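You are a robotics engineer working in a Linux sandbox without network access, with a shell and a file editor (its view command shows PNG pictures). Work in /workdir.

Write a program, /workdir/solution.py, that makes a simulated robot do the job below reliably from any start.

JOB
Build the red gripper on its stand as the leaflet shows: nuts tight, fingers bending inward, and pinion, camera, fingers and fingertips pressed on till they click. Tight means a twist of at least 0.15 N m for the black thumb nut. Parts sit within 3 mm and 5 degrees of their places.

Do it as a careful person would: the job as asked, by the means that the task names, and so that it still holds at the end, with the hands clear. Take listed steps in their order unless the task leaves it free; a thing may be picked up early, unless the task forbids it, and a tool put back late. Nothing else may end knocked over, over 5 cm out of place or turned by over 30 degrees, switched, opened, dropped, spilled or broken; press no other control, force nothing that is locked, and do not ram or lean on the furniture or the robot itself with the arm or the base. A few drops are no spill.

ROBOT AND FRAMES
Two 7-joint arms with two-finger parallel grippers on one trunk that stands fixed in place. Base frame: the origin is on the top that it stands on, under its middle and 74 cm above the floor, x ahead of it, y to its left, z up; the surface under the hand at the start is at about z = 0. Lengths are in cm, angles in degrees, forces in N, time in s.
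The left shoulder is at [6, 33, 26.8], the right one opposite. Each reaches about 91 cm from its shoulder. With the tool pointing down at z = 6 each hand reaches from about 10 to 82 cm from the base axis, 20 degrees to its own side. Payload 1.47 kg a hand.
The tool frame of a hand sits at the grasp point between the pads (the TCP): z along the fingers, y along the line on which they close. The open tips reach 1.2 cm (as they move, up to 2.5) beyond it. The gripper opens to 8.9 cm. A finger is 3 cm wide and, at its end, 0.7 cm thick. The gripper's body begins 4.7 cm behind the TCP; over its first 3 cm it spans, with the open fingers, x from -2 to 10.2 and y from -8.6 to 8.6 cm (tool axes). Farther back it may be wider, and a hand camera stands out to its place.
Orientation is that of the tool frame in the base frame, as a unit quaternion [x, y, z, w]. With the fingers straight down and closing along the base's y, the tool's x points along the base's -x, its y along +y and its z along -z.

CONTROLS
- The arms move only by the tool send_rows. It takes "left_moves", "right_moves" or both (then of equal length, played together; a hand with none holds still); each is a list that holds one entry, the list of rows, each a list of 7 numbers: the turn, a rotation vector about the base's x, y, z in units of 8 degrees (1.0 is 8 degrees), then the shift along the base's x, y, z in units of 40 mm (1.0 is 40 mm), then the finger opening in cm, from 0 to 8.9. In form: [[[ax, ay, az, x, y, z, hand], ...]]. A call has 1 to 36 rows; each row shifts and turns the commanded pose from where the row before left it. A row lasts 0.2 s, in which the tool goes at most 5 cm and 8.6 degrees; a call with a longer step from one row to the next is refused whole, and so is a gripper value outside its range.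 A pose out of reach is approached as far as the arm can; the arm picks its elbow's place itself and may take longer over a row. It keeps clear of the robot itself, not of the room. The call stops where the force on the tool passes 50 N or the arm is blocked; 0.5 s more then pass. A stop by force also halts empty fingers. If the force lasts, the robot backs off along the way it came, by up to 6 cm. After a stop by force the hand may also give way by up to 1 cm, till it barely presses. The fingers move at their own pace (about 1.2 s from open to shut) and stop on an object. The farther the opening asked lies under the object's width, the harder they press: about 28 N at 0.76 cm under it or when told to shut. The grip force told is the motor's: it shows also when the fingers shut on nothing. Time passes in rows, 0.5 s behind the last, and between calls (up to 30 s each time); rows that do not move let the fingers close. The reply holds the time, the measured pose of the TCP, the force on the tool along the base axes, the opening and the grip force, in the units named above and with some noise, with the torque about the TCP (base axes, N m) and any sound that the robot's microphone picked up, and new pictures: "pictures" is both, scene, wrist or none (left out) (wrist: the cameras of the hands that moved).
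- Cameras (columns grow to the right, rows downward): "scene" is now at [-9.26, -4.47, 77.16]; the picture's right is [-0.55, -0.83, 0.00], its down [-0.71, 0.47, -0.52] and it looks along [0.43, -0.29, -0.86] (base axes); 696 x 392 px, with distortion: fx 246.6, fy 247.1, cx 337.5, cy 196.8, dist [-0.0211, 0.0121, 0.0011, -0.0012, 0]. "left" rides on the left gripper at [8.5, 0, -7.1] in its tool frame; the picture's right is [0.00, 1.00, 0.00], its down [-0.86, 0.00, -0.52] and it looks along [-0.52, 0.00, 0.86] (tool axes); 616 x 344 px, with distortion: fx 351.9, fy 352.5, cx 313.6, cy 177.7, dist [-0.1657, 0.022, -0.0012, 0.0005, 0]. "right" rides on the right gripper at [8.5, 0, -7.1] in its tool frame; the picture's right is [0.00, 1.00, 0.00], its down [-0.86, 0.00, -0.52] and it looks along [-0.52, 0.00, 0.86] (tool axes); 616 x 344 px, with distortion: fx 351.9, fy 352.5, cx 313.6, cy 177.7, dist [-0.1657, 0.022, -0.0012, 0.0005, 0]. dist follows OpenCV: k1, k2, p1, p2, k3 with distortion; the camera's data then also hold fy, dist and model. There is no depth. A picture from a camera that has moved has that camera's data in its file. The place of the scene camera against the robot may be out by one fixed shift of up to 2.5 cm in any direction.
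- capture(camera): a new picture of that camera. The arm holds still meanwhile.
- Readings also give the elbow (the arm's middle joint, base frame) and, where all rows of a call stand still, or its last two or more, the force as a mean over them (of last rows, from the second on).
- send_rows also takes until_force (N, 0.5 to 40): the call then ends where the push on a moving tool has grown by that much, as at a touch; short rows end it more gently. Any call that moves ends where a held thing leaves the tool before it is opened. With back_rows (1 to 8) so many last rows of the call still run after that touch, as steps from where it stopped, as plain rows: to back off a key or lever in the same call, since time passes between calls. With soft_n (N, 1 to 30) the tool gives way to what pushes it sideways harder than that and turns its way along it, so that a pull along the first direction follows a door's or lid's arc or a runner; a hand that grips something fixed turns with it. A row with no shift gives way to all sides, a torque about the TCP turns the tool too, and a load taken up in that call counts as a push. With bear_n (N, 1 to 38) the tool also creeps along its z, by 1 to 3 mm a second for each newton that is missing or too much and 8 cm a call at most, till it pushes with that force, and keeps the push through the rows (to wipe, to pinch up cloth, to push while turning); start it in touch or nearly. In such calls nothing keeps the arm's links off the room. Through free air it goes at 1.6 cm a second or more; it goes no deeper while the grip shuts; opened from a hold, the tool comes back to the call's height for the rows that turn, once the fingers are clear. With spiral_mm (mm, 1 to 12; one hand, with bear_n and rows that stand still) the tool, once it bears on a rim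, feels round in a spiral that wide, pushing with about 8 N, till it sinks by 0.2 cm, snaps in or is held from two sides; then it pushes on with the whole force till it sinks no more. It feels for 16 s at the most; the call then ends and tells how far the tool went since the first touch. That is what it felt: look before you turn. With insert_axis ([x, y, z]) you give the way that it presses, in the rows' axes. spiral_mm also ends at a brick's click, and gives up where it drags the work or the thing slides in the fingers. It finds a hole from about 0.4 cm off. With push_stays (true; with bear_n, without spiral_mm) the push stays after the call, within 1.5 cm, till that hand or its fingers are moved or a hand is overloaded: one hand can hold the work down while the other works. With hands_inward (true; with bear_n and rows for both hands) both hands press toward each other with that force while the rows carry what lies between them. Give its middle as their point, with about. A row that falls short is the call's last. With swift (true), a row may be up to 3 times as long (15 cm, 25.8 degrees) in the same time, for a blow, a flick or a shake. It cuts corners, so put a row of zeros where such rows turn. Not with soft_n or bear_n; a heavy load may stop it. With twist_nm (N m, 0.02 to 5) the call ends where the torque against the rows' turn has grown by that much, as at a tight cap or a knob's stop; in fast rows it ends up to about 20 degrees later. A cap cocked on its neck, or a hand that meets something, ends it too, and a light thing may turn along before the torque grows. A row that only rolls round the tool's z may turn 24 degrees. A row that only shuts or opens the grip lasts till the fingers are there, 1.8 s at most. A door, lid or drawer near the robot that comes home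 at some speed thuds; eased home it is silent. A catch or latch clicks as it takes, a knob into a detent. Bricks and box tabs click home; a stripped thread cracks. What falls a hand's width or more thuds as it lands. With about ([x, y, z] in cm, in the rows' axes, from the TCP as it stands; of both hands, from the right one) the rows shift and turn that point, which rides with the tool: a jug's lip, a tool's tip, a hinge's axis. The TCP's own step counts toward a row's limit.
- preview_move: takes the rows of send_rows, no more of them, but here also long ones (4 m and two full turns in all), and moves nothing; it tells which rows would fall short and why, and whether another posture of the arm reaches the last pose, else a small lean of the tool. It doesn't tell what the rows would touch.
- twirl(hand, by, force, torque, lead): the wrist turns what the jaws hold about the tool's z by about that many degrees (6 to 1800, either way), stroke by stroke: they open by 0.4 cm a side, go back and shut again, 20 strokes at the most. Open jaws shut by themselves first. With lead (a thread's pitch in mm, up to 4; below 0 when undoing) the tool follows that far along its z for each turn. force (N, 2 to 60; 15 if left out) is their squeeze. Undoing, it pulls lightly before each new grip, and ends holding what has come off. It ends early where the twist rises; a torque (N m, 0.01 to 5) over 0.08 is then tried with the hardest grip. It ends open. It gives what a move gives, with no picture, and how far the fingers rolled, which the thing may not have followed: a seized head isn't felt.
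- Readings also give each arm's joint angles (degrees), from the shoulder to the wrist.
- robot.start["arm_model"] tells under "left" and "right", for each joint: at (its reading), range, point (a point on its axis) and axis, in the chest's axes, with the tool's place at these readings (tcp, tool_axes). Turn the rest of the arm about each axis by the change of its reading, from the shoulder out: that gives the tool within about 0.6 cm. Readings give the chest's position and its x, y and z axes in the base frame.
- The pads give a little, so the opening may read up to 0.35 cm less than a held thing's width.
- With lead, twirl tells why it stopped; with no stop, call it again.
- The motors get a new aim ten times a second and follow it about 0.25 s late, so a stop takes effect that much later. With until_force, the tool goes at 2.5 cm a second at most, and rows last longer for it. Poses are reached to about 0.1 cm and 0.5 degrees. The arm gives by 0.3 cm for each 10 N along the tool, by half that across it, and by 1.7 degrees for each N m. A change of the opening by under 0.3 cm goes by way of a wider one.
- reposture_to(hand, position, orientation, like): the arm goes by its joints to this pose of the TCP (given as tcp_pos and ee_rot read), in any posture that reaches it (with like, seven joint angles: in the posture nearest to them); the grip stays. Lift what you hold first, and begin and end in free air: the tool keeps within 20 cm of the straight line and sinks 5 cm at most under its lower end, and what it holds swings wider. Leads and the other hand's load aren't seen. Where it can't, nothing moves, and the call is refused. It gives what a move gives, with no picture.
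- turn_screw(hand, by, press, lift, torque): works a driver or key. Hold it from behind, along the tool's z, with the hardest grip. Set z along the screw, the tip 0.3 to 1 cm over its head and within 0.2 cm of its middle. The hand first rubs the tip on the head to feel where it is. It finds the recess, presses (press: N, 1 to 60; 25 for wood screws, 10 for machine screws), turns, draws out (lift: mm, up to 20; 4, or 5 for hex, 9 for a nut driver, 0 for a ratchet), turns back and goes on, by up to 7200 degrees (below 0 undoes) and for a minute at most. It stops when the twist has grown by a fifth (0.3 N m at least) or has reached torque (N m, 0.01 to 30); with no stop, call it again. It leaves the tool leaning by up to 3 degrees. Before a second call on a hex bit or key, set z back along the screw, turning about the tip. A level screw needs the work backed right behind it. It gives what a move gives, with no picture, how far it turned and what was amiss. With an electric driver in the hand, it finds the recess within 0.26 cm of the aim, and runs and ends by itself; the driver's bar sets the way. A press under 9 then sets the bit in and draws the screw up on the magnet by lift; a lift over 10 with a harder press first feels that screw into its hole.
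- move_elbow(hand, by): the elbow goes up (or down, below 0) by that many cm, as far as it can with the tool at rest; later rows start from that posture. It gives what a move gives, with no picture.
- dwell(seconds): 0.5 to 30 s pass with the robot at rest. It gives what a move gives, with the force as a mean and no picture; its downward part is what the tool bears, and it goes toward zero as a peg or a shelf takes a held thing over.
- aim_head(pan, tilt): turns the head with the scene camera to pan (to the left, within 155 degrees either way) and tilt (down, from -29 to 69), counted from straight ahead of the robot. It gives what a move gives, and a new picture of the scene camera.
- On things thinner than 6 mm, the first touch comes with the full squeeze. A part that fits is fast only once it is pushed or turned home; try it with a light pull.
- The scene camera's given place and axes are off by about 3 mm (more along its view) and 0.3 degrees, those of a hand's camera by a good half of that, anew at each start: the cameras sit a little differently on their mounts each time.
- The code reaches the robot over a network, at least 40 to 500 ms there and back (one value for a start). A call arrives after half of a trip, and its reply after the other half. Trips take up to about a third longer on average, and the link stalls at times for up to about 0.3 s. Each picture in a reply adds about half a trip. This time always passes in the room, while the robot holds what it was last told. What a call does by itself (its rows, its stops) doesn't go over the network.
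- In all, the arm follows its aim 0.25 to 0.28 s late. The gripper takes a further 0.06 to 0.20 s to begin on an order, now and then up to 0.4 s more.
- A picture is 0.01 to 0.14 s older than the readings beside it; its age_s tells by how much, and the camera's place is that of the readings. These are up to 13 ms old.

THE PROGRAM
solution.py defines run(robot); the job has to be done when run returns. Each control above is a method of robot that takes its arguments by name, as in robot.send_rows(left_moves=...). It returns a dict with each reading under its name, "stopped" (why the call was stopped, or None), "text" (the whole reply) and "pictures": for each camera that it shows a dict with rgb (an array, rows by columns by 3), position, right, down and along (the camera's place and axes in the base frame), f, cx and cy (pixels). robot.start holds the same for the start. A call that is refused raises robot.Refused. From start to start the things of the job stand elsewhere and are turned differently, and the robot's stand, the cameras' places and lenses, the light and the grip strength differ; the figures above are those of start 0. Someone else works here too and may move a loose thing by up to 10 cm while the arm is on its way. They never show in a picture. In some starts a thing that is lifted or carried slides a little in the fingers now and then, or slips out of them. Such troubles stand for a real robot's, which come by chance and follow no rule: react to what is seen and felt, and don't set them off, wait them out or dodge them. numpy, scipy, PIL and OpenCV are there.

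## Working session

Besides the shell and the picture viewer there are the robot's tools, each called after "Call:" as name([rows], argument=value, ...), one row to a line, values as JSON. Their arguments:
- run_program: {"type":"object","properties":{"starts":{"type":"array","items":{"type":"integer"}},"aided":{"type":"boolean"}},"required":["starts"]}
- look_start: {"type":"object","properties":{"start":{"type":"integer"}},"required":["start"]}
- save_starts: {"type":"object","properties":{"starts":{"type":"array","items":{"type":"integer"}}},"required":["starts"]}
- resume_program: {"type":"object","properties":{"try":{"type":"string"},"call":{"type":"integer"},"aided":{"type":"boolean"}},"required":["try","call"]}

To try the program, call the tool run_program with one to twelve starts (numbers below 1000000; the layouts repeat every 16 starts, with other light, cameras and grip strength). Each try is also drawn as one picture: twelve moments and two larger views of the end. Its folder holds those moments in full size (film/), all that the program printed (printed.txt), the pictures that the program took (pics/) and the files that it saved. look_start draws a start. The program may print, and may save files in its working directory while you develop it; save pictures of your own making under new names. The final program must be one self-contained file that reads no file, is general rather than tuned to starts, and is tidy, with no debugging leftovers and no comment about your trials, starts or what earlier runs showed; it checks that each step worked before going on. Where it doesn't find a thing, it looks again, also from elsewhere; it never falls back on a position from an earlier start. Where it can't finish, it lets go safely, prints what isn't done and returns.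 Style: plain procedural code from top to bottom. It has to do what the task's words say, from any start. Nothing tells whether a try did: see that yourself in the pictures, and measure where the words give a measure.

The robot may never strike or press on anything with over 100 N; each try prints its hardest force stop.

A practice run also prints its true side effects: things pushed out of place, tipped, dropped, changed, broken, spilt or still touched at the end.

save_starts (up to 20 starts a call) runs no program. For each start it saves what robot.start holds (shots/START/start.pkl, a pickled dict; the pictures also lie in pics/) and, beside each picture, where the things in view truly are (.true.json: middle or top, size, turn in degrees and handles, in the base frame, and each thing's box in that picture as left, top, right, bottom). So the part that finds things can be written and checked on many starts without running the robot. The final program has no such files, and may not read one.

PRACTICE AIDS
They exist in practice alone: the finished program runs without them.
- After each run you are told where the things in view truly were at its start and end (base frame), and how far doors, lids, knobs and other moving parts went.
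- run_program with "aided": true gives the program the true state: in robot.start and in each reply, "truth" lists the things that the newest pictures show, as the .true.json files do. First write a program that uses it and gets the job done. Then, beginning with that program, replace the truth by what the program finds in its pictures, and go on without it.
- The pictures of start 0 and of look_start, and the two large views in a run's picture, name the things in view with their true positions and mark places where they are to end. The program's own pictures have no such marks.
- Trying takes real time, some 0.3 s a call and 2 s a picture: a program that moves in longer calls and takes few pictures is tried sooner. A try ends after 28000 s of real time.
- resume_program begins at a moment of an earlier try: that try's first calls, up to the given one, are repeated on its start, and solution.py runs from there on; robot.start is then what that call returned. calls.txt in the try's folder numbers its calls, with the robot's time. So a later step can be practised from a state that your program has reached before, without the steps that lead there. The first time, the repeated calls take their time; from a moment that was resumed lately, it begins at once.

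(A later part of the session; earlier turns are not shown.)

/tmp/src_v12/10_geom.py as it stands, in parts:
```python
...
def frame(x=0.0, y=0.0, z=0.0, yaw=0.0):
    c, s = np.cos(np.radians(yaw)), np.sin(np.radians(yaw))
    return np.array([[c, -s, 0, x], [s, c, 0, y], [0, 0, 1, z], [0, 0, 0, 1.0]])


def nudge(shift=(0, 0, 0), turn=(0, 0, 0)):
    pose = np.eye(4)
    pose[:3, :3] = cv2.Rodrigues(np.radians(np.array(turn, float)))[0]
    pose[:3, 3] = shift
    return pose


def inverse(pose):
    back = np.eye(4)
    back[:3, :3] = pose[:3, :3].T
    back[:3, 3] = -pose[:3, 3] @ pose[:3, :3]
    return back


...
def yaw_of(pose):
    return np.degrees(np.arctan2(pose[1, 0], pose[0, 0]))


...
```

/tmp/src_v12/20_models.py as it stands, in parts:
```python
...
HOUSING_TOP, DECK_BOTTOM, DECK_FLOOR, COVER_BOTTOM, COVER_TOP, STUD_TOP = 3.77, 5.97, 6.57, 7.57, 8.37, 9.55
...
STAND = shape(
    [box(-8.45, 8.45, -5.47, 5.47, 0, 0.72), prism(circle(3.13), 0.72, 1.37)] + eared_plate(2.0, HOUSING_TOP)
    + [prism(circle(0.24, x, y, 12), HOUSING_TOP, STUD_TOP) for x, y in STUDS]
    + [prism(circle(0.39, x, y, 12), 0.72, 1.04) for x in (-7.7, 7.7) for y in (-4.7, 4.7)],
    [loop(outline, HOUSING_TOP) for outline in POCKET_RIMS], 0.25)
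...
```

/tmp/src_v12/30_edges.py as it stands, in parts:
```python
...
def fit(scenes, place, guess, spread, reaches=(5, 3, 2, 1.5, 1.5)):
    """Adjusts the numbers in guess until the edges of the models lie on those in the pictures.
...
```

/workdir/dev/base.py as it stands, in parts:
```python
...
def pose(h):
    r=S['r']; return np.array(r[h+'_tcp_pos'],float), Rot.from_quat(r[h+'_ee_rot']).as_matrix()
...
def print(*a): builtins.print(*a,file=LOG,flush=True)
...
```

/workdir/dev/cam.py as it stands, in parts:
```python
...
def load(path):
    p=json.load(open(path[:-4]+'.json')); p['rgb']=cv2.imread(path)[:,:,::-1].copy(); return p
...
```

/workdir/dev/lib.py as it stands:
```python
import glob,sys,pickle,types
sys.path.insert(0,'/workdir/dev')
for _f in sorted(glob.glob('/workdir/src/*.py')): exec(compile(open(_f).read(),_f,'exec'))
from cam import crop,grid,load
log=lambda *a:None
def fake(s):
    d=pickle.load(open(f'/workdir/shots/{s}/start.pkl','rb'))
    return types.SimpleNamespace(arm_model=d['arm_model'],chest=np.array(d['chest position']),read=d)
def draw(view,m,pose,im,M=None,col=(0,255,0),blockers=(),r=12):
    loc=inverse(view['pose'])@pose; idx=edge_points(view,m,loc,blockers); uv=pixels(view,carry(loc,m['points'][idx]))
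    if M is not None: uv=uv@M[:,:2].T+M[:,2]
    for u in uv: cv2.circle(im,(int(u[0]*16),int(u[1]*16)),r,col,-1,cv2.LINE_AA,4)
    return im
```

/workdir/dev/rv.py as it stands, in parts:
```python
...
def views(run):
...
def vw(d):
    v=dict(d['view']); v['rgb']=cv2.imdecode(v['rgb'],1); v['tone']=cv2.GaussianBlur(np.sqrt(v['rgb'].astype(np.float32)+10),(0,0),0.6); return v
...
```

```bash
cd /workdir; cut -c1-190 runs/038_start232/log.txt | head -120
```

```text
36 #19   no way left [-44  22  -1  77   0  63   0] [142  47   0  33 -18  98  84] 0
68 #29   no way right [ 32 -44   0 138 -18  88  98] [138 -24   0 125  18  80 -95] 0
68 #29   no way right [ 32 -44   0 138 -18  88  98] [141  -5   0 108  18  78 -93] 0
68 #29   no way right [ 32 -44   0 138 -18  88  98] [150 -38   0 139   0  61   0] 0
68 #29   no way right [ 32 -44   0 138 -18  88  98] [157  15   0  83 -18  81  90] 0
68 #29 === STEP 0 driver cpu 60.678
68 #29 fetch driver left [29.376 39.654] 0.000 1.423 (0 0 0 0 0) [-16 -21   0 174   0  27 113] True 7.769 4.000
114 #37 calibrate left 3 [-0.006  0.044  0.195 -0.07  -0.039 -0.029  0.051  0.158 -0.147] 0.741 [29.205 15.942  0.   ]
122 #40   seen (([29.457 39.479] 1.492 0.809))
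128 #41   down False [0.033 0.141 0.014]
130 #42   grip 1.200 21.500 (0.600 -1.000 0.200)
130 #43   load driver [ 0.114 -0.028  0.    -0.    -0.     0.08 ] 0.566
132 #44 bring [31.741 18.532 16.567] [ 29 -16   0 163   0  32 -16] 2.367 0.593
137 #47   stand [29.124 16.07   0.013] [-0.018 -0.01   0.013 -0.002  0.003  0.017] 0.728
137 #47   load driver [ 0.008  0.     0.     0.    -0.    -0.   ] 0.618
138 #49   stand [29.12  16.116  0.051] [ 0.03   0.035  0.051 -0.002  0.002  0.027] 0.656
138 #49   load driver [ 0.009 -0.     0.     0.    -0.     0.   ] 0.457
142 #50   sink 4 [-0.034  0.09   1.382] (-0.400 0.500 0.300) (0.020 0.000 0.030) True 
159 #51   spiral [ 0.326 -0.12   1.352]  (left joints allow a turn about the tool's z of: [200.0, -240.0] the left tool went since the first touch: [0.29, -0.17, -0.01])
159 #52   load driver [-0.02 -0.   -0.    0.   -0.    0.  ] 0.523
161 #54   stand [29.13  16.092  0.018] [-0.01  -0.024  0.018 -0.006  0.003 -0.045] 0.673
161 #54   load driver [ 0.009  0.     0.    -0.    -0.    -0.   ] 0.393
163 #56   stand [29.108 16.085  0.034] [-0.02   0.011  0.034 -0.004  0.002  0.015] 0.676
163 #56   load driver [ 0.01 -0.    0.   -0.   -0.    0.  ] 0.458
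166 #57   sink 4 [-0.077  0.032  1.37 ] (0.100 0.300 0.700) (-0.030 -0.010 0.000) True 
183 #58   spiral [ 0.293 -0.218  1.38 ]  (left joints allow a turn about the tool's z of: [200.0, -240.0] the left tool went since the first touch: [0.28, -0.21, 0.0])
183 #59   load driver [ 0.003 -0.    -0.    -0.    -0.     0.   ] 0.608
188 #61 set down driver [44. 36.  0.] 0.000 0.000 [ -4   5   0 147   0  28 -34] -3.062 -18.336
191 #63   load driver [ 0.009  0.     0.     0.    -0.    -0.   ] 0.563
196 #64   down True [ 0.03  -0.109 -0.019]
200 #66 fetch driver left [44. 36.] 0.000 1.300 (0 0 0 0 0) [ -5   5   0 147   0  28 -35] True 4.411 4.000
203 #69   seen (([44.041 35.862] 1.422 0.788))
208 #70   down False [-0.055  0.006  0.006]
210 #71   grip 1.200 20.800 (-0.700 0.200 0.000)
210 #72   load driver [-0.051 -0.009  0.    -0.    -0.     0.192] 0.621
212 #73 bring [31.612 18.662 16.638] [ 29 -16   0 164   0  32 -16] 2.320 0.632
216 #76   stand [29.133 16.076  0.012] [ 0.012 -0.024  0.012 -0.001  0.004  0.007] 0.724
216 #76   load driver [-0.006 -0.     0.    -0.    -0.     0.   ] 0.690
218 #78   stand [29.105 16.068  0.027] [-0.026  0.014  0.027 -0.006  0.    -0.001] 0.684
218 #78   load driver [-0.02 -0.    0.    0.    0.    0.  ] 0.455
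221 #79   sink 4 [ 0.059 -0.006  1.414] (-0.700 -0.100 -0.200) (0.010 0.060 -0.020) True 
238 #80   spiral [ 0.289 -0.256  1.364]  (left joints allow a turn about the tool's z of: [200.0, -240.0] the left tool went since the first touch: [0.19, -0.21, 0.0])
238 #81   load driver [-0.002 -0.     0.    -0.    -0.     0.   ] 0.585
241 #83   stand [29.114 16.106  0.029] [ 0.033  0.02   0.029 -0.005  0.001  0.018] 0.690
241 #83   load driver [ 0. -0. -0. -0. -0.  0.] 0.449
242 #85   stand [29.116 16.115  0.052] [ 0.008  0.005  0.052 -0.004  0.005  0.031] 0.665
242 #85   load driver [-0.002 -0.     0.    -0.    -0.     0.   ] 0.484
245 #86   sink 4 [ 0.022 -0.034  1.363] (-1.200 -0.600 0.900) (0.000 0.020 -0.050) True 
263 #87   spiral [ 0.352 -0.324  1.363]  (left joints allow a turn about the tool's z of: [200.0, -240.0] the left tool went since the first touch: [0.2, -0.24, 0.0])
263 #88   load driver [-0.01 -0.    0.   -0.    0.    0.  ] 0.571
267 #90 set down driver [44. 36.  0.] 0.000 0.000 [ -4   4   0 147   0  28  55] -3.058 -18.340
271 #92   load driver [ 0.068 -0.     0.    -0.     0.     0.   ] 0.624
276 #93   down True [-0.06   0.009 -0.007]
280 #95 fetch driver left [44. 36.] 0.000 1.300 (0 0 0 0 0) [ -5   5   0 147   0  28  55] True 4.416 4.000
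283 #98   seen (([43.904 35.991] 1.482 0.840))
289 #99   down False [-0.166 -0.002 -0.016]
291 #100   grip 1.180 20.700 (0.000 0.100 -0.700)
291 #101   load driver [-0.065  0.007  0.    -0.     0.    -0.026] 0.574
293 #102 bring [31.625 18.715 16.589] [ 29 -16   0 164   0  32 -16] 2.462 0.560
297 #105   stand [29.128 16.076  0.003] [-0.019 -0.036  0.003 -0.001  0.003 -0.08 ] 0.744
297 #105   load driver [ 0.059  0.     0.     0.     0.    -0.   ] 0.637
299 #107   stand [29.113 16.076  0.051] [-0.011  0.011  0.051 -0.005  0.002  0.075] 0.660
299 #107   load driver [ 0.004  0.     0.     0.     0.    -0.   ] 0.490
302 #108   sink 4 [0.014 0.029 1.379] (0.300 -0.100 -0.200) (0.020 -0.020 -0.020) True 
319 #109   spiral [ 0.394 -0.161  1.359]  (left joints allow a turn about the tool's z of: [200.0, -240.0] the left tool went since the first touch: [0.27, -0.13, -0.01])
319 #110   load driver [-0.074  0.     0.     0.     0.    -0.   ] 0.545
321 #112   stand [29.085 16.09   0.032] [-0.009  0.03   0.032 -0.005  0.003 -0.021] 0.687
321 #112   load driver [ 0.05  0.   -0.    0.   -0.   -0.  ] 0.563
323 #114   stand [29.165 16.079  0.033] [ 0.049 -0.065  0.033 -0.008  0.001  0.02 ] 0.672
323 #114   load driver [ 0.004  0.     0.     0.     0.    -0.   ] 0.457
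326 #115   sink 4 [-0.083 -0.062  1.382] (-0.700 -0.100 1.100) (-0.020 0.020 0.010) True 
343 #116   spiral [ 0.237 -0.282  1.372]  (left joints allow a turn about the tool's z of: [200.0, -240.0] the left tool went since the first touch: [0.23, -0.23, 0.0])
343 #117   load driver [-0.077  0.     0.     0.     0.    -0.   ] 0.562
348 #119 set down driver [44. 36.  0.] 0.000 0.000 [ -5   5   0 147   0  28 -94] -3.061 -18.345
352 #121   load driver [-0.019 -0.     0.    -0.    -0.     0.   ] 0.571
357 #122   down True [ 0.07   0.025 -0.004]
360 #124 fetch driver left [44. 36.] 0.000 1.300 (0 0 0 0 0) [ -5   5   0 147   0  28 -95] True 4.419 4.000
363 #127   seen (([44.081 35.922] 1.498 0.818))
369 #128   down False [-0.004  0.076 -0.108]
371 #129   grip 1.190 20.800 (0.700 0.700 1.100)
371 #130   load driver [-0.12  -0.019  0.     0.    -0.     0.368] 0.597
374 #131 bring [31.615 18.695 16.477] [ 29 -16   0 164   0  32 -16] 2.711 0.469
378 #134   stand [29.112 16.084  0.027] [-0.035  0.041  0.027  0.001  0.003 -0.066] 0.745
378 #134   load driver [ 0.015  0.    -0.     0.    -0.    -0.   ] 0.610
379 #136   stand [29.111 16.108  0.038] [ 0.016  0.018  0.038 -0.005  0.003  0.015] 0.664
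379 #136   load driver [ 0.033 -0.     0.    -0.    -0.     0.   ] 0.463
382 #137   sink 4 [0.011 0.013 1.364] (0.200 -0.500 -0.100) (-0.010 0.010 -0.010) True 
400 #138   spiral [ 0.281 -0.217  1.384]  (left joints allow a turn about the tool's z of: [200.0, -240.0] the left tool went since the first touch: [0.23, -0.22, 0.0])
400 #139   load driver [ 0.024 -0.     0.     0.    -0.     0.   ] 0.545
402 #141   stand [29.101 16.085  0.012] [-0.023 -0.009  0.012 -0.006  0.002  0.025] 0.682
402 #141   load driver [ 0.02 -0.    0.   -0.   -0.    0.  ] 0.402
404 #143   stand [29.104 16.097  0.04 ] [ 0.01   0.006  0.04  -0.005  0.001 -0.042] 0.677
404 #143   load driver [ 0.032 -0.     0.    -0.    -0.     0.   ] 0.441
407 #144   sink 4 [0.036 0.005 1.392] (0.800 0.500 1.200) (0.030 -0.010 -0.010) True 
424 #145   spiral [ 0.386 -0.125  1.382]  (left joints allow a turn about the tool's z of: [200.0, -240.0] the left tool went since the first touch: [0.27, -0.13, 0.0])
424 #146   load driver [ 0.026 -0.     0.     0.    -0.     0.   ] 0.499
428 #148 set down driver [44. 36.  0.] 0.000 0.000 [ -4   5   0 147   0  28  55] -3.127 -18.412
432 #150   load driver [ 0.033  0.    -0.     0.    -0.    -0.   ] 0.551
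437 #151   down True [0.015 0.073 0.014]
441 #153 fetch driver left [44. 36.] 0.000 1.300 (0 0 0 0 0) [ -5   5   0 147   0  28  55] True 4.415 4.000
444 #156   seen (([43.948 35.973] 1.405 0.774))
450 #157   down False [-0.015  0.001 -0.015]
451 #158   grip 1.220 21.100 (0.300 0.200 0.500)
451 #159   load driver [-0.013 -0.005 -0.    -0.    -0.     0.247] 0.564
454 #160 bring [31.641 18.651 16.586] [ 29 -16   0 164   0  32 -16] 2.436 0.571
457 #163   stand [29.128 16.093  0.011] [ 0.015 -0.019  0.011  0.001  0.002  0.001] 0.742
457 #163   load driver [-0.046  0.     0.     0.     0.    -0.   ] 0.813
459 #165   stand [29.144 16.085  0.045] [ 0.005 -0.017  0.045 -0.006 -0.001 -0.002] 0.673
459 #165   load driver [ 0.041 -0.     0.    -0.     0.     0.   ] 0.467
461 #166   sink 4 [0.012 0.006 1.655] (-0.100 -0.100 -0.900) (-0.030 -0.040 0.000) True 
478 #167   spiral [ 0.362 -0.184  1.635]  (left joints allow a turn about the tool's z of: [200.0, -240.0] the left tool went since the first touch: [0.28, -0.17, -0.01])
478 #168   load driver [ 0.04  0.    0.   -0.    0.   -0.  ] 0.462
480 #170   stand [29.11  16.057  0.015] [-0.044  0.004  0.015 -0.005  0.001  0.025] 0.673
480 #170   load driver [ 0.037 -0.     0.    -0.     0.     0.   ] 0.418
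482 #172   stand [29.132 16.075  0.034] [ 0.029 -0.003  0.034 -0.008  0.001 -0.023] 0.681
482 #172   load driver [-0.06 -0.    0.   -0.    0.    0.  ] 0.629
484 #173   sink 4 [-0.067 -0.015  1.686] (0.600 -0.100 0.400) (-0.020 0.010 0.010) True 
501 #174   spiral [ 0.373 -0.275  1.646]  (left joints allow a turn about the tool's z of: [200.0, -240.0] the left tool went since the first touch: [0.24, -0.21, -0.01])
501 #175   load driver [ 0.041 -0.     0.    -0.     0.     0.   ] 0.454
506 #177 set down driver [44. 36.  0.] 0.000 0.000 [ -5   5   0 147   0  28 -95] -3.129 -18.408
```

```bash
cd /workdir && sed -n '/STEP 7/,$p' runs/038_start233/log.txt | cut -c1-190 | head -80
```

```text
447 #210 === STEP 7 pinion cpu 116.728
447 #210 fetch pinion right [  5.905 -23.538] 0.000 1.011 (0 0 -36 -0.450 0) [ 65 -18   0 175  14  58   9] False 29.221 0.184
465 #220   seen (([  5.846 -23.537] 1.282 0.566))
470 #222   down False [0.122 0.163 1.254]
472 #223 fetch pinion right [  5.846 -23.537] 0.000 1.282 (0 0 -36 -0.450 0) [ 94 -14   0 172  -2  58  -1] False 29.268 0.610
476 #226   seen (([  5.819 -23.567] 1.245 0.575))
483 #229   down False [-0.    -0.122  0.045]
485 #230   grip 1.970 27.700 (0.400 0.100 0.400)
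485 #231   load pinion [ 0.077  0.006  0.    -0.     0.    -0.   ] 0.591
487 #232 set down pinion [ 38. -16.   0.] 0.000 0.000 [ 45  12   0 142 -50  48 -34] -3.753 -16.363
493 #234 STOP reposture_to stopped (right hand): the held thing left the tool; the commanded pose is now the measured one
493 #234 set down pinion [ 38. -16.   0.] 0.000 0.000 [ 29  27   0 116  -1  73  -1] -3.430 None
493 #234 LOST pinion [  6.799 -11.209  27.383]
493 #234 set down pinion [ 38. -16.   0.] 0.000 0.000 [ 14   5   0 152  73  37  39] -3.605 None
493 #234 set down pinion [ 30. -20.   0.] 0.000 0.000 [ 46   8   0 147 -29  56 -20] -2.672 None
521 #244   peer pinion [  6.799 -11.209   0.   ] True
521 #244 push pinion right [-0.112 -6.661] [ 4.677 -2.7    0.   ] [ 0.354  0.612 -0.707] [ 132   -2    0  168  -93   42 -110] 0.231
537 #249   down False [-0.118 -0.337  1.289]
539 #250 push pinion right [-0.112 -6.661] [ 4.677 -2.7    0.   ] [ 0.354  0.612 -0.707] [ 132   -2    0  168  -93   42 -110] 0.231
548 #253   down False [-0.118 -0.317  1.369]
550 #254 push pinion left [-0.112 -6.661] [ 4.677 -2.7    0.   ] [ 0.354  0.612 -0.707] [ 73  53  45  95 -34  96 -78] 0.231
579 #258 calibrate left 0 [0. 0. 0. 0. 0. 0. 0. 0. 0.] 0.000 [ 29.367 -38.008  -0.006]
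581 #259   no way left [-96  -3  -4  99   0  84   0] [ 79  54  45  81 -32 106 -80] 0
581 #259 push pinion left [-0.112 -6.661] [ 4.677 -2.7    0.   ] [ 0.354  0.612 -0.707] [ 73  53  45  95 -34  96 -78] 0.231
581 #259 calibrate left 0 [0. 0. 0. 0. 0. 0. 0. 0. 0.] 0.000 [ 29.367 -38.008  -0.006]
581 #259   no way left [-96  -3  -4  99   0  84   0] [ 79  54  45  81 -32 106 -80] 0
581 #259 push pinion left [-0.112 -6.661] [ 6.014 -2.189  0.   ] [ 0.27   0.74  -0.616] [ 74  61  45  82 -31 106 108] 0.334
581 #259 calibrate left 0 [0. 0. 0. 0. 0. 0. 0. 0. 0.] 0.000 [ 29.367 -38.008  -0.006]
581 #259   no way left [-96  -3  -4  99   0  84   0] [ 82  65  45  63 -31 118 105] 0
581 #259 push pinion right [-0.112 -6.661] [ 4.677 -2.7    0.   ] [ 0.354  0.612 -0.707] [ 132   -2    0  168  -93   42 -110] 0.231
637 #267   down False [-0.068 -0.257  1.249]
639 #268 push pinion right [-0.112 -6.661] [ 4.677 -2.7    0.   ] [ 0.354  0.612 -0.707] [ 132   -2    0  168  -93   42 -110] 0.231
649 #271   down False [-0.058 -0.337  1.299]
651 #272 push pinion left [-0.112 -6.661] [ 4.677 -2.7    0.   ] [ 0.354  0.612 -0.707] [ 73  53  45  95 -34  96 -78] 0.231
681 #276 calibrate left 0 [0. 0. 0. 0. 0. 0. 0. 0. 0.] 0.000 [ 29.367 -38.008  -0.006]
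681 #276   no way left [-96  -3  -4  99   0  84   0] [ 79  54  45  81 -32 106 -80] 0
681 #276 push pinion left [-0.112 -6.661] [ 6.014 -2.189  0.   ] [ 0.27   0.74  -0.616] [ 74  61  45  82 -31 106 108] 0.334
681 #276 calibrate left 0 [0. 0. 0. 0. 0. 0. 0. 0. 0.] 0.000 [ 29.367 -38.008  -0.006]
681 #276   no way left [-96  -3  -4  99   0  84   0] [ 82  65  45  63 -31 118 105] 0
681 #276 push pinion left [-0.112 -6.661] [ 4.677 -2.7    0.   ] [ 0.354  0.612 -0.707] [ 73  53  45  95 -34  96 -78] 0.231
681 #276 calibrate left 0 [0. 0. 0. 0. 0. 0. 0. 0. 0.] 0.000 [ 29.367 -38.008  -0.006]
681 #276   no way left [-96  -3  -4  99   0  84   0] [ 79  54  45  81 -32 106 -80] 0
681 #276 push pinion left [-0.112 -6.661] [ 6.014 -2.189  0.   ] [ 0.27   0.74  -0.616] [ 74  61  45  82 -31 106 108] 0.334
681 #276 calibrate left 0 [0. 0. 0. 0. 0. 0. 0. 0. 0.] 0.000 [ 29.367 -38.008  -0.006]
681 #276   no way left [-96  -3  -4  99   0  84   0] [ 82  65  45  63 -31 118 105] 0
681 #276 push pinion right [-0.112 -6.661] [ 4.677 -2.7    0.   ] [ 0.354  0.612 -0.707] [ 132   -2    0  168  -93   42 -110] 0.231
736 #284   down False [-0.118 -0.337  1.259]
738 #285 push pinion right [-0.112 -6.661] [ 4.677 -2.7    0.   ] [ 0.354  0.612 -0.707] [ 132   -2    0  168  -93   42 -110] 0.231
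747 #288   down False [-0.078 -0.287  1.219]
749 #289 push pinion left [-0.112 -6.661] [ 4.677 -2.7    0.   ] [ 0.354  0.612 -0.707] [ 73  53  45  95 -34  96 -78] 0.231
775 #293 calibrate left 0 [0. 0. 0. 0. 0. 0. 0. 0. 0.] 0.000 [ 29.367 -38.008  -0.006]
775 #293   no way left [-96  -3  -4  99   0  84   0] [ 79  54  45  81 -32 106 -80] 0
775 #293 push pinion left [-0.112 -6.661] [ 6.014 -2.189  0.   ] [ 0.27   0.74  -0.616] [ 74  61  45  82 -31 106 108] 0.334
775 #293 calibrate left 0 [0. 0. 0. 0. 0. 0. 0. 0. 0.] 0.000 [ 29.367 -38.008  -0.006]
775 #293   no way left [-96  -3  -4  99   0  84   0] [ 82  65  45  63 -31 118 105] 0
775 #293 push pinion left [-0.112 -6.661] [ 4.677 -2.7    0.   ] [ 0.354  0.612 -0.707] [ 73  53  45  95 -34  96 -78] 0.231
775 #293 calibrate left 0 [0. 0. 0. 0. 0. 0. 0. 0. 0.] 0.000 [ 29.367 -38.008  -0.006]
775 #293   no way left [-96  -3  -4  99   0  84   0] [ 79  54  45  81 -32 106 -80] 0
775 #293 push pinion left [-0.112 -6.661] [ 6.014 -2.189  0.   ] [ 0.27   0.74  -0.616] [ 74  61  45  82 -31 106 108] 0.334
775 #293 calibrate left 0 [0. 0. 0. 0. 0. 0. 0. 0. 0.] 0.000 [ 29.367 -38.008  -0.006]
775 #293   no way left [-96  -3  -4  99   0  84   0] [ 82  65  45  63 -31 118 105] 0
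775 #293 push pinion right [-0.112 -6.661] [ 4.677 -2.7    0.   ] [ 0.354  0.612 -0.707] [ 132   -2    0  168  -93   42 -110] 0.231
830 #301   down False [-0.118 -0.287  1.269]
832 #302 push pinion right [-0.112 -6.661] [ 4.677 -2.7    0.   ] [ 0.354  0.612 -0.707] [ 132   -2    0  168  -93   42 -110] 0.231
842 #305   down False [-0.068 -0.297  1.259]
844 #306 push pinion left [-0.112 -6.661] [ 4.677 -2.7    0.   ] [ 0.354  0.612 -0.707] [ 73  53  45  95 -34  96 -78] 0.231
873 #310 calibrate left 0 [0. 0. 0. 0. 0. 0. 0. 0. 0.] 0.000 [ 29.367 -38.008  -0.006]
873 #310   no way left [-96  -3  -4  99   0  84   0] [ 79  54  45  81 -32 106 -80] 0
873 #310 push pinion left [-0.112 -6.661] [ 6.014 -2.189  0.   ] [ 0.27   0.74  -0.616] [ 74  61  45  82 -31 106 108] 0.334
873 #310 calibrate left 0 [0. 0. 0. 0. 0. 0. 0. 0. 0.] 0.000 [ 29.367 -38.008  -0.006]
873 #310   no way left [-96  -3  -4  99   0  84   0] [ 82  65  45  63 -31 118 105] 0
873 #310 push pinion left [-0.112 -6.661] [ 4.677 -2.7    0.   ] [ 0.354  0.612 -0.707] [ 73  53  45  95 -34  96 -78] 0.231
873 #310 calibrate left 0 [0. 0. 0. 0. 0. 0. 0. 0. 0.] 0.000 [ 29.367 -38.008  -0.006]
873 #310   no way left [-96  -3  -4  99   0  84   0] [ 79  54  45  81 -32 106 -80] 0
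873 #310 push pinion left [-0.112 -6.661] [ 6.014 -2.189  0.   ] [ 0.27   0.74  -0.616] [ 74  61  45  82 -31 106 108] 0.334
873 #310 calibrate left 0 [0. 0. 0. 0. 0. 0. 0. 0. 0.] 0.000 [ 29.367 -38.008  -0.006]
873 #310   no way left [-96  -3  -4  99   0  84   0] [ 82  65  45  63 -31 118 105] 0
873 #310 push pinion right [-0.112 -6.661] [ 4.677 -2.7    0.   ] [ 0.354  0.612 -0.707] [ 132   -2    0  168  -93   42 -110] 0.231
928 #318   down False [-0.078 -0.337  1.229]
930 #319 push pinion right [-0.112 -6.661] [ 4.677 -2.7    0.   ] [ 0.354  0.612 -0.707] [ 132   -2    0  168  -93   42 -110] 0.231
```

```bash
cd /workdir && cat src/20_models.py; python3 dev/rv.py 038_start232:$(grep -n capture runs/038_start232/calls.txt | head -0)33,35,37,47 2>&1 | tail -2; head -40 runs/038_start232/calls.txt | cut -c1-100
```

```text
# ---------------------------------------------------------------- the kit, measured in cm

NUT_TORQUES = (0.22, 0.22, 0.22, 0.19, 0.19, 0.18, 0.18, 0.18)
STUDS = [(-6.2, 3.1), (6.2, 3.1), (-6.2, -3.1), (6.2, -3.1)]
HOUSING_TOP, DECK_BOTTOM, DECK_FLOOR, COVER_BOTTOM, COVER_TOP, STUD_TOP = 3.77, 5.97, 6.57, 7.57, 8.37, 9.55


def eared_plate(z0, z1):
    ear = np.array([[4.6, -2.5], [5.7, -3.9], [6.6, -3.9], [7, -3.5], [7, 3.5], [6.6, 3.9], [5.7, 3.9], [4.6, 2.5]])
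    return [box(-4.65, 4.65, -2.5, 2.5, z0, z1), prism(ear, z0, z1), prism(-ear, z0, z1)]


def ring(radius, z):
    return loop(circle(radius, corners=12), z)


def tube(radius, height, bore):
    return shape([prism(circle(radius), 0, height)], [loop(circle(bore, corners=12), z) for z in (0, height)])


POCKET_RIMS = [rectangle(-3.07, 1.07, -1.17, 1.17), rectangle(2.93, 4.27, -1.77, 1.77)]
STAND = shape(
    [box(-8.45, 8.45, -5.47, 5.47, 0, 0.72), prism(circle(3.13), 0.72, 1.37)] + eared_plate(2.0, HOUSING_TOP)
    + [prism(circle(0.24, x, y, 12), HOUSING_TOP, STUD_TOP) for x, y in STUDS]
    + [prism(circle(0.39, x, y, 12), 0.72, 1.04) for x in (-7.7, 7.7) for y in (-4.7, 4.7)],
    [loop(outline, HOUSING_TOP) for outline in POCKET_RIMS], 0.25)
POCKETS = [faces(prism(outline, HOUSING_TOP - 1.4, HOUSING_TOP)) for outline in POCKET_RIMS]
LEAFLET = shape([prism(rectangle(-21.3, 21.3, 0, 19), 0, 27, rectangle(-21.3, 21.3, 14.5, 14.8))], spacing=1.0)
SHAPES = {
    "driver": shape([box(-0.58, 0.58, -1.68, 1.68, 0, 3.16)],
                    [loop(rectangle(-0.58, 0.58, -1.68, 1.68), z) for z in (0.47, 2.23)]),
    "servo": shape([box(-1.98, 1.98, -1.08, 1.08, 0, 3.36), prism(circle(0.3, 1, 0, 12), 3.36, 5.0)],
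                   [loop(rectangle(-1.98, 1.98, -1.08, 1.08), z) for z in (0.66, 2.56)]),
    "sleeve": tube(0.69, 2.19, 0.33),
    "deck": shape(eared_plate(0, 0.6) + [prism(circle(0.73, x, y, 20), 0.6, 1.58) for x, y in STUDS]
                  + [prism(side * rectangle(-5.2, 5.2, 2.17, 2.5), 0.6, 1.56) for side in (1, -1)],
                  [loop(circle(0.3, x, y, 12), z) for x, y in STUDS for z in (0, 1.58)]
                  + [loop(circle(0.49, corners=16), z) for z in (0, 0.6)], 0.25),
    "pinion": tube(0.96, 0.86, 0.32),
    "slider": shape([box(-1.0, 0.9, -2.1, 0.8, 0, 0.86), box(0.85, 5.5, -2.1, -0.96, 0, 0.86),
                     box(-0.59, 0.59, -0.59, 0.59, 0.86, 3.02)]),
    "cover": shape(eared_plate(0, 0.79) + [prism(circle(0.39, corners=16), 0.79, 1.43)],
                   [loop(circle(0.31, x, y, 12), z) for x, y in STUDS for z in (0, 0.79)]
                   + [loop(side * rectangle(2.35, 4.65, -0.7, 0.7), z) for side in (1, -1) for z in (0, 0.79)], 0.25),
    "nut": shape([prism(circle(0.56), 0, 0.81), prism(circle(1.0), 0.81, 1.96)],
                 [loop(circle(0.33, corners=12), z) for z in (0, 1.96)]),
    "camera": shape([prism(circle(1.07), 0, 1.32), prism(circle(1.07), 1.32, 1.53, circle(0.93))],
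                    [loop(circle(0.57, corners=20), 1.53), loop(circle(0.38, corners=12), 1.53)]),
    "finger": shape([box(-1.08, 1.08, -1.08, 1.08, 0, 1.77),
                     prism(rectangle(-1.08, 0.96, -1.08, 1.08), 1.77, 4.37, rectangle(0.54, 1.67, -0.85, 0.85)),
                     box(0.72, 1.5, -0.68, 0.68, 4.37, 5.7)]),
    "fingertip": shape([box(-0.74, 0.74, -1.03, 1.03, 0, 1.98)]),
    "brass nut": shape([prism(circle(0.55), 0, 0.7), prism(circle(0.97), 0.7, 1.7)], [ring(0.3, 1.7)]),
    "stand": STAND,
}
SHAPES["driver"]["weights"][SHAPES["driver"]["points"][:, 2] > 2.4] *= 0.3
# What shows of a built part where the next one goes onto it, if that is but a little of it.
GUIDES = {"servo": shape([prism(circle(0.31, 1, 0, 20), 4.0, 4.9, circle(0.22, 1, 0, 20))], spacing=0.05)}
ROUND = ("sleeve", "pinion", "nut", "camera", "brass nut")
TWO_WAY = ("driver", "deck", "cover", "fingertip")
PLATES = ("deck", "cover")
REVERSIBLE = ("sleeve", "pinion")
CLICKING = ("pinion", "camera", "finger", "fingertip")
SLIDING = ("slider", "finger", "fingertip")
TINTS = {"driver": ("green", "grey"), "servo": ("purple", "dark"), "sleeve": ("grey",), "deck": ("grey",),
         "pinion": ("yellow",), "slider": ("yellow",), "cover": ("red",), "nut": ("dark",), "camera": ("grey",),
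         "finger": ("red",), "fingertip": ("dark",), "brass nut": ("yellow",)}
# Two rings on a part's top, and the bounds of how much brighter the first is than the second.
CONTRASTS = {"nut": [(ring(0.62, 1.96), ring(0.08, 1.96), 0.12, 9), (ring(0.55, 1.96), ring(0.8, 1.96), -0.25, 0.25)],
             "camera": [(ring(0.47, 1.53), ring(0.85, 1.53), 0.55, 9), (ring(0.98, 1.45), ring(0.85, 1.53), -9, 0.08)],
             "sleeve": [(ring(0.5, 2.19), ring(0.08, 2.19), 0.2, 9), (ring(0.5, 2.19), ring(0.95, 2.19), -0.25, 0.9)],
             "fingertip": [(ring(0.5, 1.98), ring(0.08, 1.98), -0.1, 0.1)]}
# What tells a part's ends apart: a face's normal, two sets of points on it, and the weights of their difference in shade.
END_MARKS = {"fingertip": [((0, 0, -1), ring(1, 0)[::3] * [0.6, 0.88, 1], ring(1, 0) * [0.2, 0.45, 1], (2, 0, 0))],
             "camera": [((0, 0, 1), ring(0.47, 1.53), ring(0.85, 1.53), (2, 0, 0))],
             "cover": [((0, 0, 1), ring(1.5, 0.79), np.linspace([0, 0, 0.55], [0, 0, 0.75], 3), (4, 0, 0))],
             "driver": [((side, 0, 0), *[np.linspace([0.58 * side, -1.5, z], [0.58 * side, 1.5, z], 9) for z in (1.85, 2.65)], (0, 0, 4))
                        for side in (1, -1)]}
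1 1.7 s aim_head
2 4.4 s aim_head
3 6.5 s aim_head
4 11.1 s reposture_to
5 13.1 s reposture_to
6 13.3 s capture
7 16.4 s reposture_to
8 16.7 s capture
9 19.6 s reposture_to
10 19.9 s capture
11 24.9 s reposture_to
12 26.2 s reposture_to
13 26.4 s capture
14 29.6 s reposture_to
15 31.6 s reposture_to
16 34.2 s reposture_to
17 34.5 s capture
18 36.3 s reposture_to
19 36.6 s capture
20 47.3 s reposture_to
21 50.2 s reposture_to
22 50.5 s capture
23 54.2 s reposture_to
24 56.8 s reposture_to
25 59.5 s reposture_to
26 62.3 s reposture_to
27 62.6 s capture
28 67.5 s reposture_to
29 67.7 s capture
30 100.7 s reposture_to
31 103.9 s reposture_to
32 106.3 s reposture_to
33 106.5 s capture
34 110.0 s reposture_to
35 110.2 s capture
36 113.7 s reposture_to
37 113.9 s capture
38 116.2 s send_rows
39 121.9 s reposture_to
40 122.2 s capture
```

```bash
cd /workdir && cat > dev/t83.py <<'EOF'
exec(open('/workdir/dev/rv.py').read().split("if __name__")[0])
RIMS=dict(STAND); m=np.abs(STAND['points'][:,2]-HOUSING_TOP)<0.01; m&=(np.abs(STAND['points'][:,0])<4.4)&(np.abs(STAND['points'][:,1])<2)
RIMS['weights']=STAND['weights']*np.where(m,1,1e-4)
for run in sorted(glob.glob('/workdir/runs/03[168]_*')):
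    run=run.split('/')[-1]
    f=open(f'/workdir/runs/{run}/views.pkl','rb'); ds=[]
    while len(ds)<3:
        d=pickle.load(f)
        if d['role']=='before': ds.append(d)
    vs=[vw(d) for d in ds]; pose=[p for k,p,b in ds[0]['things'] if k=='stand'][0]; out=[]
    for turn in (0,180):
        P=pose@frame(yaw=turn)
        place=lambda n,k: inverse(vs[k]["told"]@nudge(n[:3],n[3:6]))@P@frame(n[6],n[7],0,n[8])
        n,s=fit([(v,STAND,[]) for v in vs],place,np.zeros(9),[.1]*6+[.5]*3,(12,8,5,3,2,1.5,1.5))
        s2=fit([(v,RIMS,[]) for v in vs],place,n,[1e-4]*9,(1.5,))[1]
        out+=[s,s2]
    print(run,round(yaw_of(pose)),np.round(out,2),'diff',round(out[0]-out[2],3),round(out[1]-out[3],2),flush=True)
EOF
python3 dev/t83.py; python3 dev/rv.py 038_start232:33,35,37,47
```

```text
031_start208 -90 [0.76 0.89 0.69 0.21] diff 0.072 0.68
031_start209 -90 [0.74 0.85 0.67 0.2 ] diff 0.069 0.65
031_start210 -90 [0.77 0.86 0.7  0.23] diff 0.065 0.63
031_start211 -90 [0.76 0.84 0.69 0.21] diff 0.068 0.63
031_start212 -90 [0.77 0.87 0.7  0.24] diff 0.067 0.63
031_start213 -135 [0.83 0.93 0.75 0.22] diff 0.074 0.71
031_start214 -90 [0.78 0.86 0.7  0.2 ] diff 0.073 0.66
031_start215 -135 [0.79 0.89 0.72 0.22] diff 0.07 0.67
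031_start216 -135 [0.8  0.9  0.72 0.21] diff 0.072 0.69
031_start217 -90 [0.81 0.91 0.73 0.22] diff 0.076 0.69
031_start218 -135 [0.81 0.9  0.74 0.22] diff 0.073 0.68
031_start219 -90 [0.79 0.89 0.72 0.23] diff 0.069 0.66
036_start220 -90 [0.71 0.83 0.65 0.2 ] diff 0.065 0.63
036_start221 -90 [0.81 0.9  0.73 0.21] diff 0.076 0.69
036_start222 -90 [0.77 0.91 0.7  0.21] diff 0.071 0.7
036_start223 -135 [0.77 0.91 0.7  0.21] diff 0.072 0.7
036_start224 -90 [0.76 0.88 0.69 0.22] diff 0.073 0.66
036_start225 -90 [0.75 0.86 0.69 0.21] diff 0.068 0.65
036_start226 -90 [0.77 0.88 0.7  0.21] diff 0.07 0.67
036_start227 -90 [0.7  0.82 0.63 0.2 ] diff 0.066 0.62
036_start228 -90 [0.78 0.9  0.7  0.21] diff 0.073 0.68
036_start229 -135 [0.82 0.9  0.75 0.22] diff 0.073 0.67
036_start230 -90 [0.79 0.89 0.72 0.2 ] diff 0.075 0.69
036_start231 -135 [0.8  0.91 0.73 0.22] diff 0.072 0.69
038_start232 45 [0.74 0.22 0.81 0.91] diff -0.073 -0.69
038_start233 -90 [0.77 0.89 0.7  0.21] diff 0.072 0.68
038_start234 -135 [0.7  0.84 0.63 0.2 ] diff 0.068 0.64
038_start235 -90 [0.79 0.89 0.72 0.23] diff 0.069 0.66
038_start236 -90 [0.8  0.9  0.73 0.23] diff 0.072 0.66
038_start237 -90 [0.78 0.87 0.71 0.21] diff 0.07 0.66
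038_start238 -90 [0.8  0.91 0.73 0.23] diff 0.07 0.68
038_start239 -135 [0.77 0.9  0.7  0.22] diff 0.07 0.69
038_start240 -90 [0.73 0.82 0.66 0.17] diff 0.069 0.65
038_start241 -90 [0.78 0.9  0.71 0.23] diff 0.07 0.67
038_start242 -90 [0.72 0.86 0.66 0.2 ] diff 0.067 0.65
038_start243 -90 [0.75 0.89 0.68 0.2 ] diff 0.073 0.69
```

View /workdir/v/a.png

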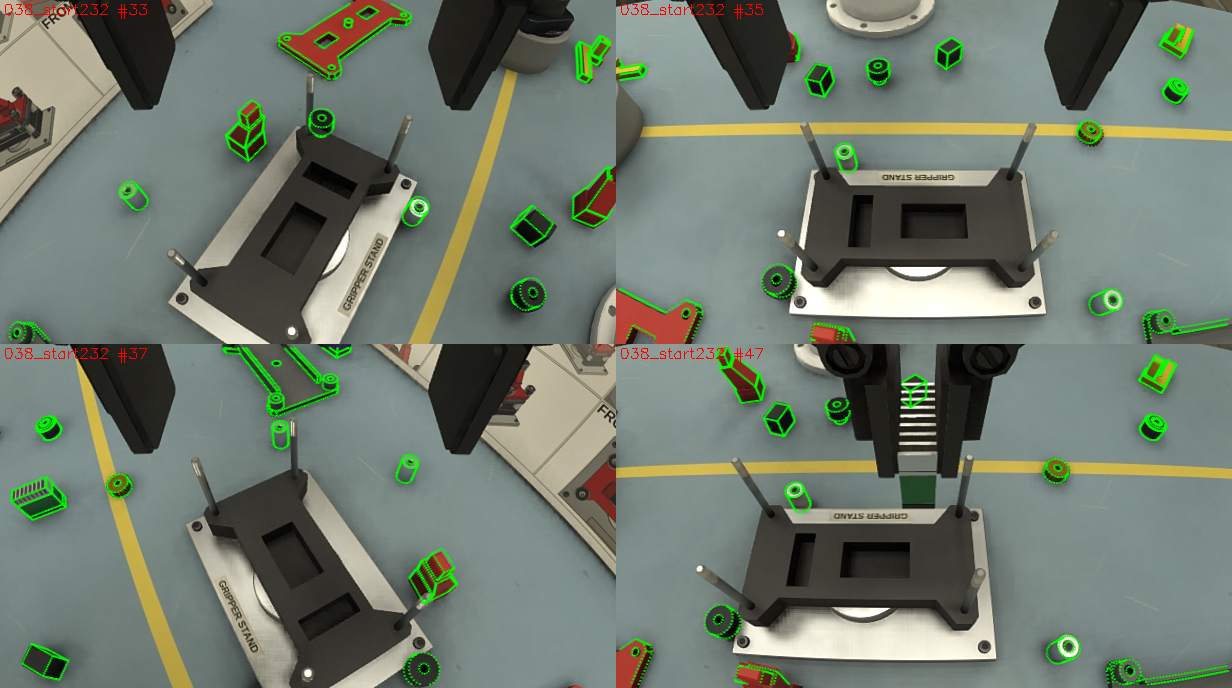

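```bash
cd /workdir && grep -E "^(249|222|234) " runs/038_start233/texts.txt | cut -c1-1100; python3 dev/rv.py 038_start233:244,220; cat src/47_travel.py | head -120; grep -n "def trunk_solids" -A25 src/*.py
```

```text
222 send_rows {'until_force': 5} time: 470.4 | left_tcp_pos: [-1.93, 78.39, 35.95] | left_ee_rot: [0.642, 0.767, 0.0, 0.0] | left_wrist_force: [0.2, -0.4, -0.2] | left_torque: [-0.01, 0.0, -0.02] | left_gripper_width: 8.88 | left_grasp_force: 0.0 | left_joint angles: [-95.8, -3.2, -4.0, 98.9, -0.3, 84.2, 0.4] | left_elbow: [4.94, 36.5, 56.33] | right_tcp_pos: [6.09, -23.16, 4.54] | right_ee_rot: [0.853, 0.419, -0.278, 0.137] | right_wrist_force: [0.5, 0.7, 0.0] | right_torque: [-0.02, 0.02, -0.02] | right_gripper_width: 2.56 | right_grasp_force: 0.0 | right_joint angles: [64.1, -20.2, 5.6, 173.6, 13.0, 62.3, 6.7] | right_elbow: [3.55, -37.43, 56.24] | right hand out of reach, approached as far as the arm can: row 13 (row 13: the arm would meet the robot's body; short by 0.5 cm and 0.0 degrees) | right joints allow a turn about the tool's z of: [10.0, -60.0] | chest position: [-0.0, 0.0, 26.79] | chest axes: [[1.0, 0.0, 0.0], [0.0, 1.0, 0.0], [0.0, 0.0, 1.0]] | head pan, tilt: [0.0, 61.9]
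234 reposture_to {'hand': 'right'} time: 492.6 | left_tcp_pos: [-1.93, 78.39, 35.9] | left_ee_rot: [0.642, 0.767, -0.001, 0.0] | left_wrist_force: [-0.1, -0.3, -0.5] | left_torque: [0.01, 0.04, 0.01] | left_gripper_width: 8.88 | left_grasp_force: 0.0 | left_joint angles: [-95.8, -3.2, -4.0, 99.0, -0.3, 84.2, 0.4] | left_elbow: [5.25, 36.7, 56.35] | right_tcp_pos: [6.76, -11.2, 27.44] | right_ee_rot: [0.422, 0.906, -0.004, 0.02] | right_wrist_force: [-0.3, -0.2, -0.8] | right_torque: [-0.02, -0.01, 0.02] | right_gripper_width: 0.53 | right_grasp_force: 0.1 | right_joint angles: [88.8, -52.8, 1.0, 149.7, -1.2, 84.5, -40.5] | right_elbow: [5.51, -53.28, 48.15] | chest position: [-0.0, 0.01, 26.79] | chest axes: [[1.0, 0.0, 0.0], [0.0, 1.0, 0.0], [0.0, 0.0, 1.0]] | head pan, tilt: [0.0, 61.9] | stopped (right hand): the held thing left the tool; the commanded pose is now the measured one
249 send_rows {'until_force': 5} time: 536.8 | left_tcp_pos: [-1.93, 78.39, 35.95] | left_ee_rot: [0.642, 0.767, 0.0, 0.0] | left_wrist_force: [0.7, -0.9, -0.2] | left_torque: [0.06, -0.02, 0.0] | left_gripper_width: 8.88 | left_grasp_force: 0.1 | left_joint angles: [-95.7, -3.2, -4.0, 98.9, -0.3, 84.2, 0.4] | left_elbow: [5.42, 36.75, 56.62] | right_tcp_pos: [-3.5, -6.67, 3.74] | right_ee_rot: [0.893, -0.241, 0.097, -0.368] | right_wrist_force: [0.0, -0.2, 0.2] | right_torque: [0.01, -0.01, -0.02] | right_gripper_width: 0.02 | right_grasp_force: 22.1 | right_joint angles: [134.1, -7.4, -1.2, 170.1, -89.0, 42.5, -114.7] | right_elbow: [5.12, -31.91, 56.48] | right hand out of reach, approached as far as the arm can: row 13 (row 13: the arm would meet the robot's body; short by 0.5 cm and 0.0 degrees) | right joints allow a turn about the tool's z of: [10.0, -10.0] | chest position: [-0.0, 0.0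, 26.79] | chest axes: [[1.0, 0.0, 0.0], [0.0, 1.0, 0.0], [0.0, 0.0, 1.0]] | head pan, tilt: [0.0, 61.9]
# ---------------------------------------------------------------- finding a way for the arm

def surroundings(w, skip=None):
    return w.fixed + w.clutter + [part for thing in w.things if thing is not skip for part in thing["obstacles"]]


def load_balls(w, hand):
    """The hand at its present opening, with what it holds."""
    balls = hand_balls(opening_of(w, hand))
    if w.held and w.held["hand"] == hand:
        inside = SHAPES[w.held["kind"]]["points"][::6]
        balls = np.vstack([balls, np.c_[carry(w.held["in_hand"], inside), np.full(len(inside), 0.3)]])
    return balls


def room_at(w, hand, angles, balls, obstacles):
    poses = forward(w, hand, angles)[0]
    return np.minimum(room_for_arm(w, hand, angles, obstacles), room_for_hand(w, hand, poses, balls, obstacles))


def room_on_leg(w, hand, start, end, balls, obstacles):
    """The least room, up to 2 cm, while the joints turn straight from one posture to the other; tight ends don't count."""
    angles = np.linspace(start, end, 3 + int(np.abs(end - start).max() / 2.5))
    room = room_at(w, hand, angles, balls, obstacles)
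    places = forward(w, hand, angles)[0][:, :3, 3]
    needed = np.minimum(room[0] + 0.1 * norm(places - places[0]), room[-1] + 0.1 * norm(places - places[-1]))
    return room[room < needed - 0.4].min(initial=2.0) if places[:, 2].min() > places[[0, -1], 2].min() - 4 else 0.0


def way_points(w, hand, start, end):
    """Postures with the tool upright: above the start and the end, and at other bearings, with either's wrist roll."""
    ends, places, rolls = forward(w, hand, [start, end])[0], [], []
    for pose in ends:
        out = pose[:2, 3] - 20 * pose[:2, 2] - SHOULDERS[hand]
        places += [(*(SHOULDERS[hand] + out * min(max(norm(out), 27), radius) / norm(out)), max(height, pose[2, 3]))
                   for height, radius in ((16, 70), (23, 70), (32, 64), (22, 48), (23, 35), (36, 33), (28, 21), (58, 27))]
    for bearing, (height, radius) in product(range(-120, 121, 40), ((22, 46), (36, 33), (28, 21), (16, 25))):
        places.append((frame(*SHOULDERS[hand], height, bearing) @ frame(radius))[:3, 3])
    angles, spare = postures(w, hand, [frame(*place, 180) @ DOWN for place in places])
    angles = angles[(spare > -50) & (angles[:, 3] > 20) & (angles[:, 3] < 178)]
    rolls = [np.clip(wrap(given[6] + given[4] * (abs(given[4]) > 60)), -170, 170) for given in (start, end)]
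    return np.array([[*posture[:6], roll] for posture in angles for roll in rolls])


def leg_name(start, end):
    return tuple(np.round(np.r_[start, end] / 4))


def find_way(w, hand, end, verdicts):
    """Postures to pass through on the way to the end posture, or None; verdicts holds the room known of single legs."""
    start, balls, obstacles = joints(w, hand), load_balls(w, hand), surroundings(w)

    def room(a, b):
        if leg_name(a, b) not in verdicts:
            verdicts[leg_name(a, b)] = room_on_leg(w, hand, a, b, balls, obstacles)
        return verdicts[leg_name(a, b)]

    if room(start, end) == 2:
        return [end]
    nodes = way_points(w, hand, start, end)
    nodes = np.vstack([start, end, nodes[room_at(w, hand, nodes, balls, obstacles) > 1.5]])
    lengths, narrow = 40 + np.abs((nodes[:, None] - nodes) * [1, 1, 1, 1, 0.7, 0.7, 0.4]).max(2), set()
    for _ in range(400):
        before, way = dijkstra(lengths, indices=0, return_predecessors=True)[1], [1]
        if before[1] < 0:
            break
        while way[0]:
            way.insert(0, before[way[0]])
        leg = next((leg for leg in zip(way, way[1:]) if leg not in narrow and room(*nodes[list(leg)]) < 2), None)
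        if leg is None:
            return list(nodes[way[1:]])
        narrow.add(leg)
        lengths[leg] = lengths[leg] + 200 if room(*nodes[list(leg)]) > 1 else 0
    return None


def follow_leg(w, hand, start, end, pose, limit):
    """Turns the joints straight to the end posture, in pieces whose arcs stay within limit of their chords."""
    places = forward(w, hand, np.linspace(start, end, 9))[0][:, :3, 3]
    arc = norm(places - np.linspace(places[0], places[-1], 9)).max()
    if arc < limit and np.abs(end - start)[:6].max() < 100:
        if jump(w, hand, forward(w, hand, end)[0][0] if pose is None else pose, end):
            return True
        if w.read["stopped"] or arc < 3 or limit < 5:
            return False
        limit = 4.5
    middle = (start + end) / 2
    return follow_leg(w, hand, start, middle, None, limit) and follow_leg(w, hand, middle, end, pose, limit)


def step_out(w, hand):
    """A short straight move to where the arm has more room; False if there is none."""
    shifts = [frame(yaw=yaw)[:3, :3] @ [out, 0, up] for yaw in range(0, 360, 45) for out, up in ((0, 4), (3, 3), (5, 0.5))]
    paths = np.array([[nudge(share * shift) @ w.aim[hand] for share in (0, 0.25, 0.5, 0.75, 1)] for shift in shifts])
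    angles, spare = postures(w, hand, paths, seed=joints(w, hand))
    room = room_at(w, hand, angles, load_balls(w, hand), surroundings(w)).reshape(-1, 5)
    gain = np.where((spare.reshape(-1, 5)[:, 1:].min(1) > 1) & (room.min(1) > room[:, 0] - 0.2), room[:, -1] - room[:, 0], -9)
    return gain.max() > -0.2 and not glide(w, hand, paths[gain.argmax(), -1])["stopped"]


def travel(w, hand, pose, angles):
    """Takes the tool through free air to this pose, with the arm at these angles; tries other ways where one is refused."""
    verdicts, w.read["stopped"] = {}, None
    for attempt in range(6):
        way = find_way(w, hand, angles, verdicts)
        if way is None or attempt == 3:
            log("  no way", hand, joints(w, hand), angles, attempt)
            cramped = room_at(w, hand, joints(w, hand)[None], load_balls(w, hand), surroundings(w))[0] < 1.8
            if not ((cramped or way) and attempt < 4 and step_out(w, hand)):
                break
            continue
        for start, end in zip([joints(w, hand)] + way, way):
            if not follow_leg(w, hand, start, end, pose if end is way[-1] else None, 8 if w.held else 14):
                verdicts[leg_name(start, end)] = verdicts[leg_name(joints(w, hand), end)] = 0.0
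                break
        else:
            return True
        if w.read["stopped"]:
            return False
    w.shunned.append((hand, angles))
src/40_kin.py:41:def trunk_solids():
src/40_kin.py-42-    solids = [prism(circle(4.95, corners=16), 0, 5.7), prism(circle(2.8, corners=12), 5.7, 10),
src/40_kin.py-43-              box(-8, 7.45, -2.75, 2.75, 9.5, 10.9), prism(circle(3.45, -8, 0, 12), 7, 10.9),
src/40_kin.py-44-              prism(circle(1.8, -0.3, 0, 12), 10, 45, circle(1.9, -8.9, 0, 12)),
src/40_kin.py-45-              prism(circle(2, -8.9, 0, 8), 45, 70, circle(4, -13, 0, 8)), box(-22, 0, -10, 10, 68, 95)]
src/40_kin.py-46-    for x, y in SHOULDERS.values():
src/40_kin.py-47-        solids += [prism(circle(6.5, x, y, 16), 0, 1.2), prism(circle(4.9, x, y, 16), 0, 30),
src/40_kin.py-48-                   box(x - 10, x, y - 3, y + 3, 0, 7)]
src/40_kin.py-49-    return solids
src/40_kin.py-50-
src/40_kin.py-51-
src/40_kin.py-52-def obstacle(solid, pose=np.eye(4)):
src/40_kin.py-53-    corners = carry(pose, solid.reshape(-1, 3))
src/40_kin.py-54-    return dict(planes=faces(corners), low=corners.min(0), high=corners.max(0))
src/40_kin.py-55-
src/40_kin.py-56-
src/40_kin.py-57-def forward(w, hand, angles):
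src/40_kin.py-58-    """For rows of joint angles: the tool's poses, and a point on each joint's axis with that axis."""
src/40_kin.py-59-    model = w.arm_model[hand]
src/40_kin.py-60-    turns = np.radians(np.atleast_2d(angles) - model["at"])
src/40_kin.py-61-    turned, shift = np.tile(np.eye(3), (len(turns), 1, 1)), np.tile(w.chest, (len(turns), 1))
src/40_kin.py-62-    points, axes = [], []
src/40_kin.py-63-    for point, axis, turn in zip(np.array(model["point"]), np.array(model["axis"]), turns.T):
src/40_kin.py-64-        cross = np.cross(np.eye(3), axis / norm(axis))
src/40_kin.py-65-        points.append(turned @ point + shift)
src/40_kin.py-66-        axes.append(turned @ axis)
```

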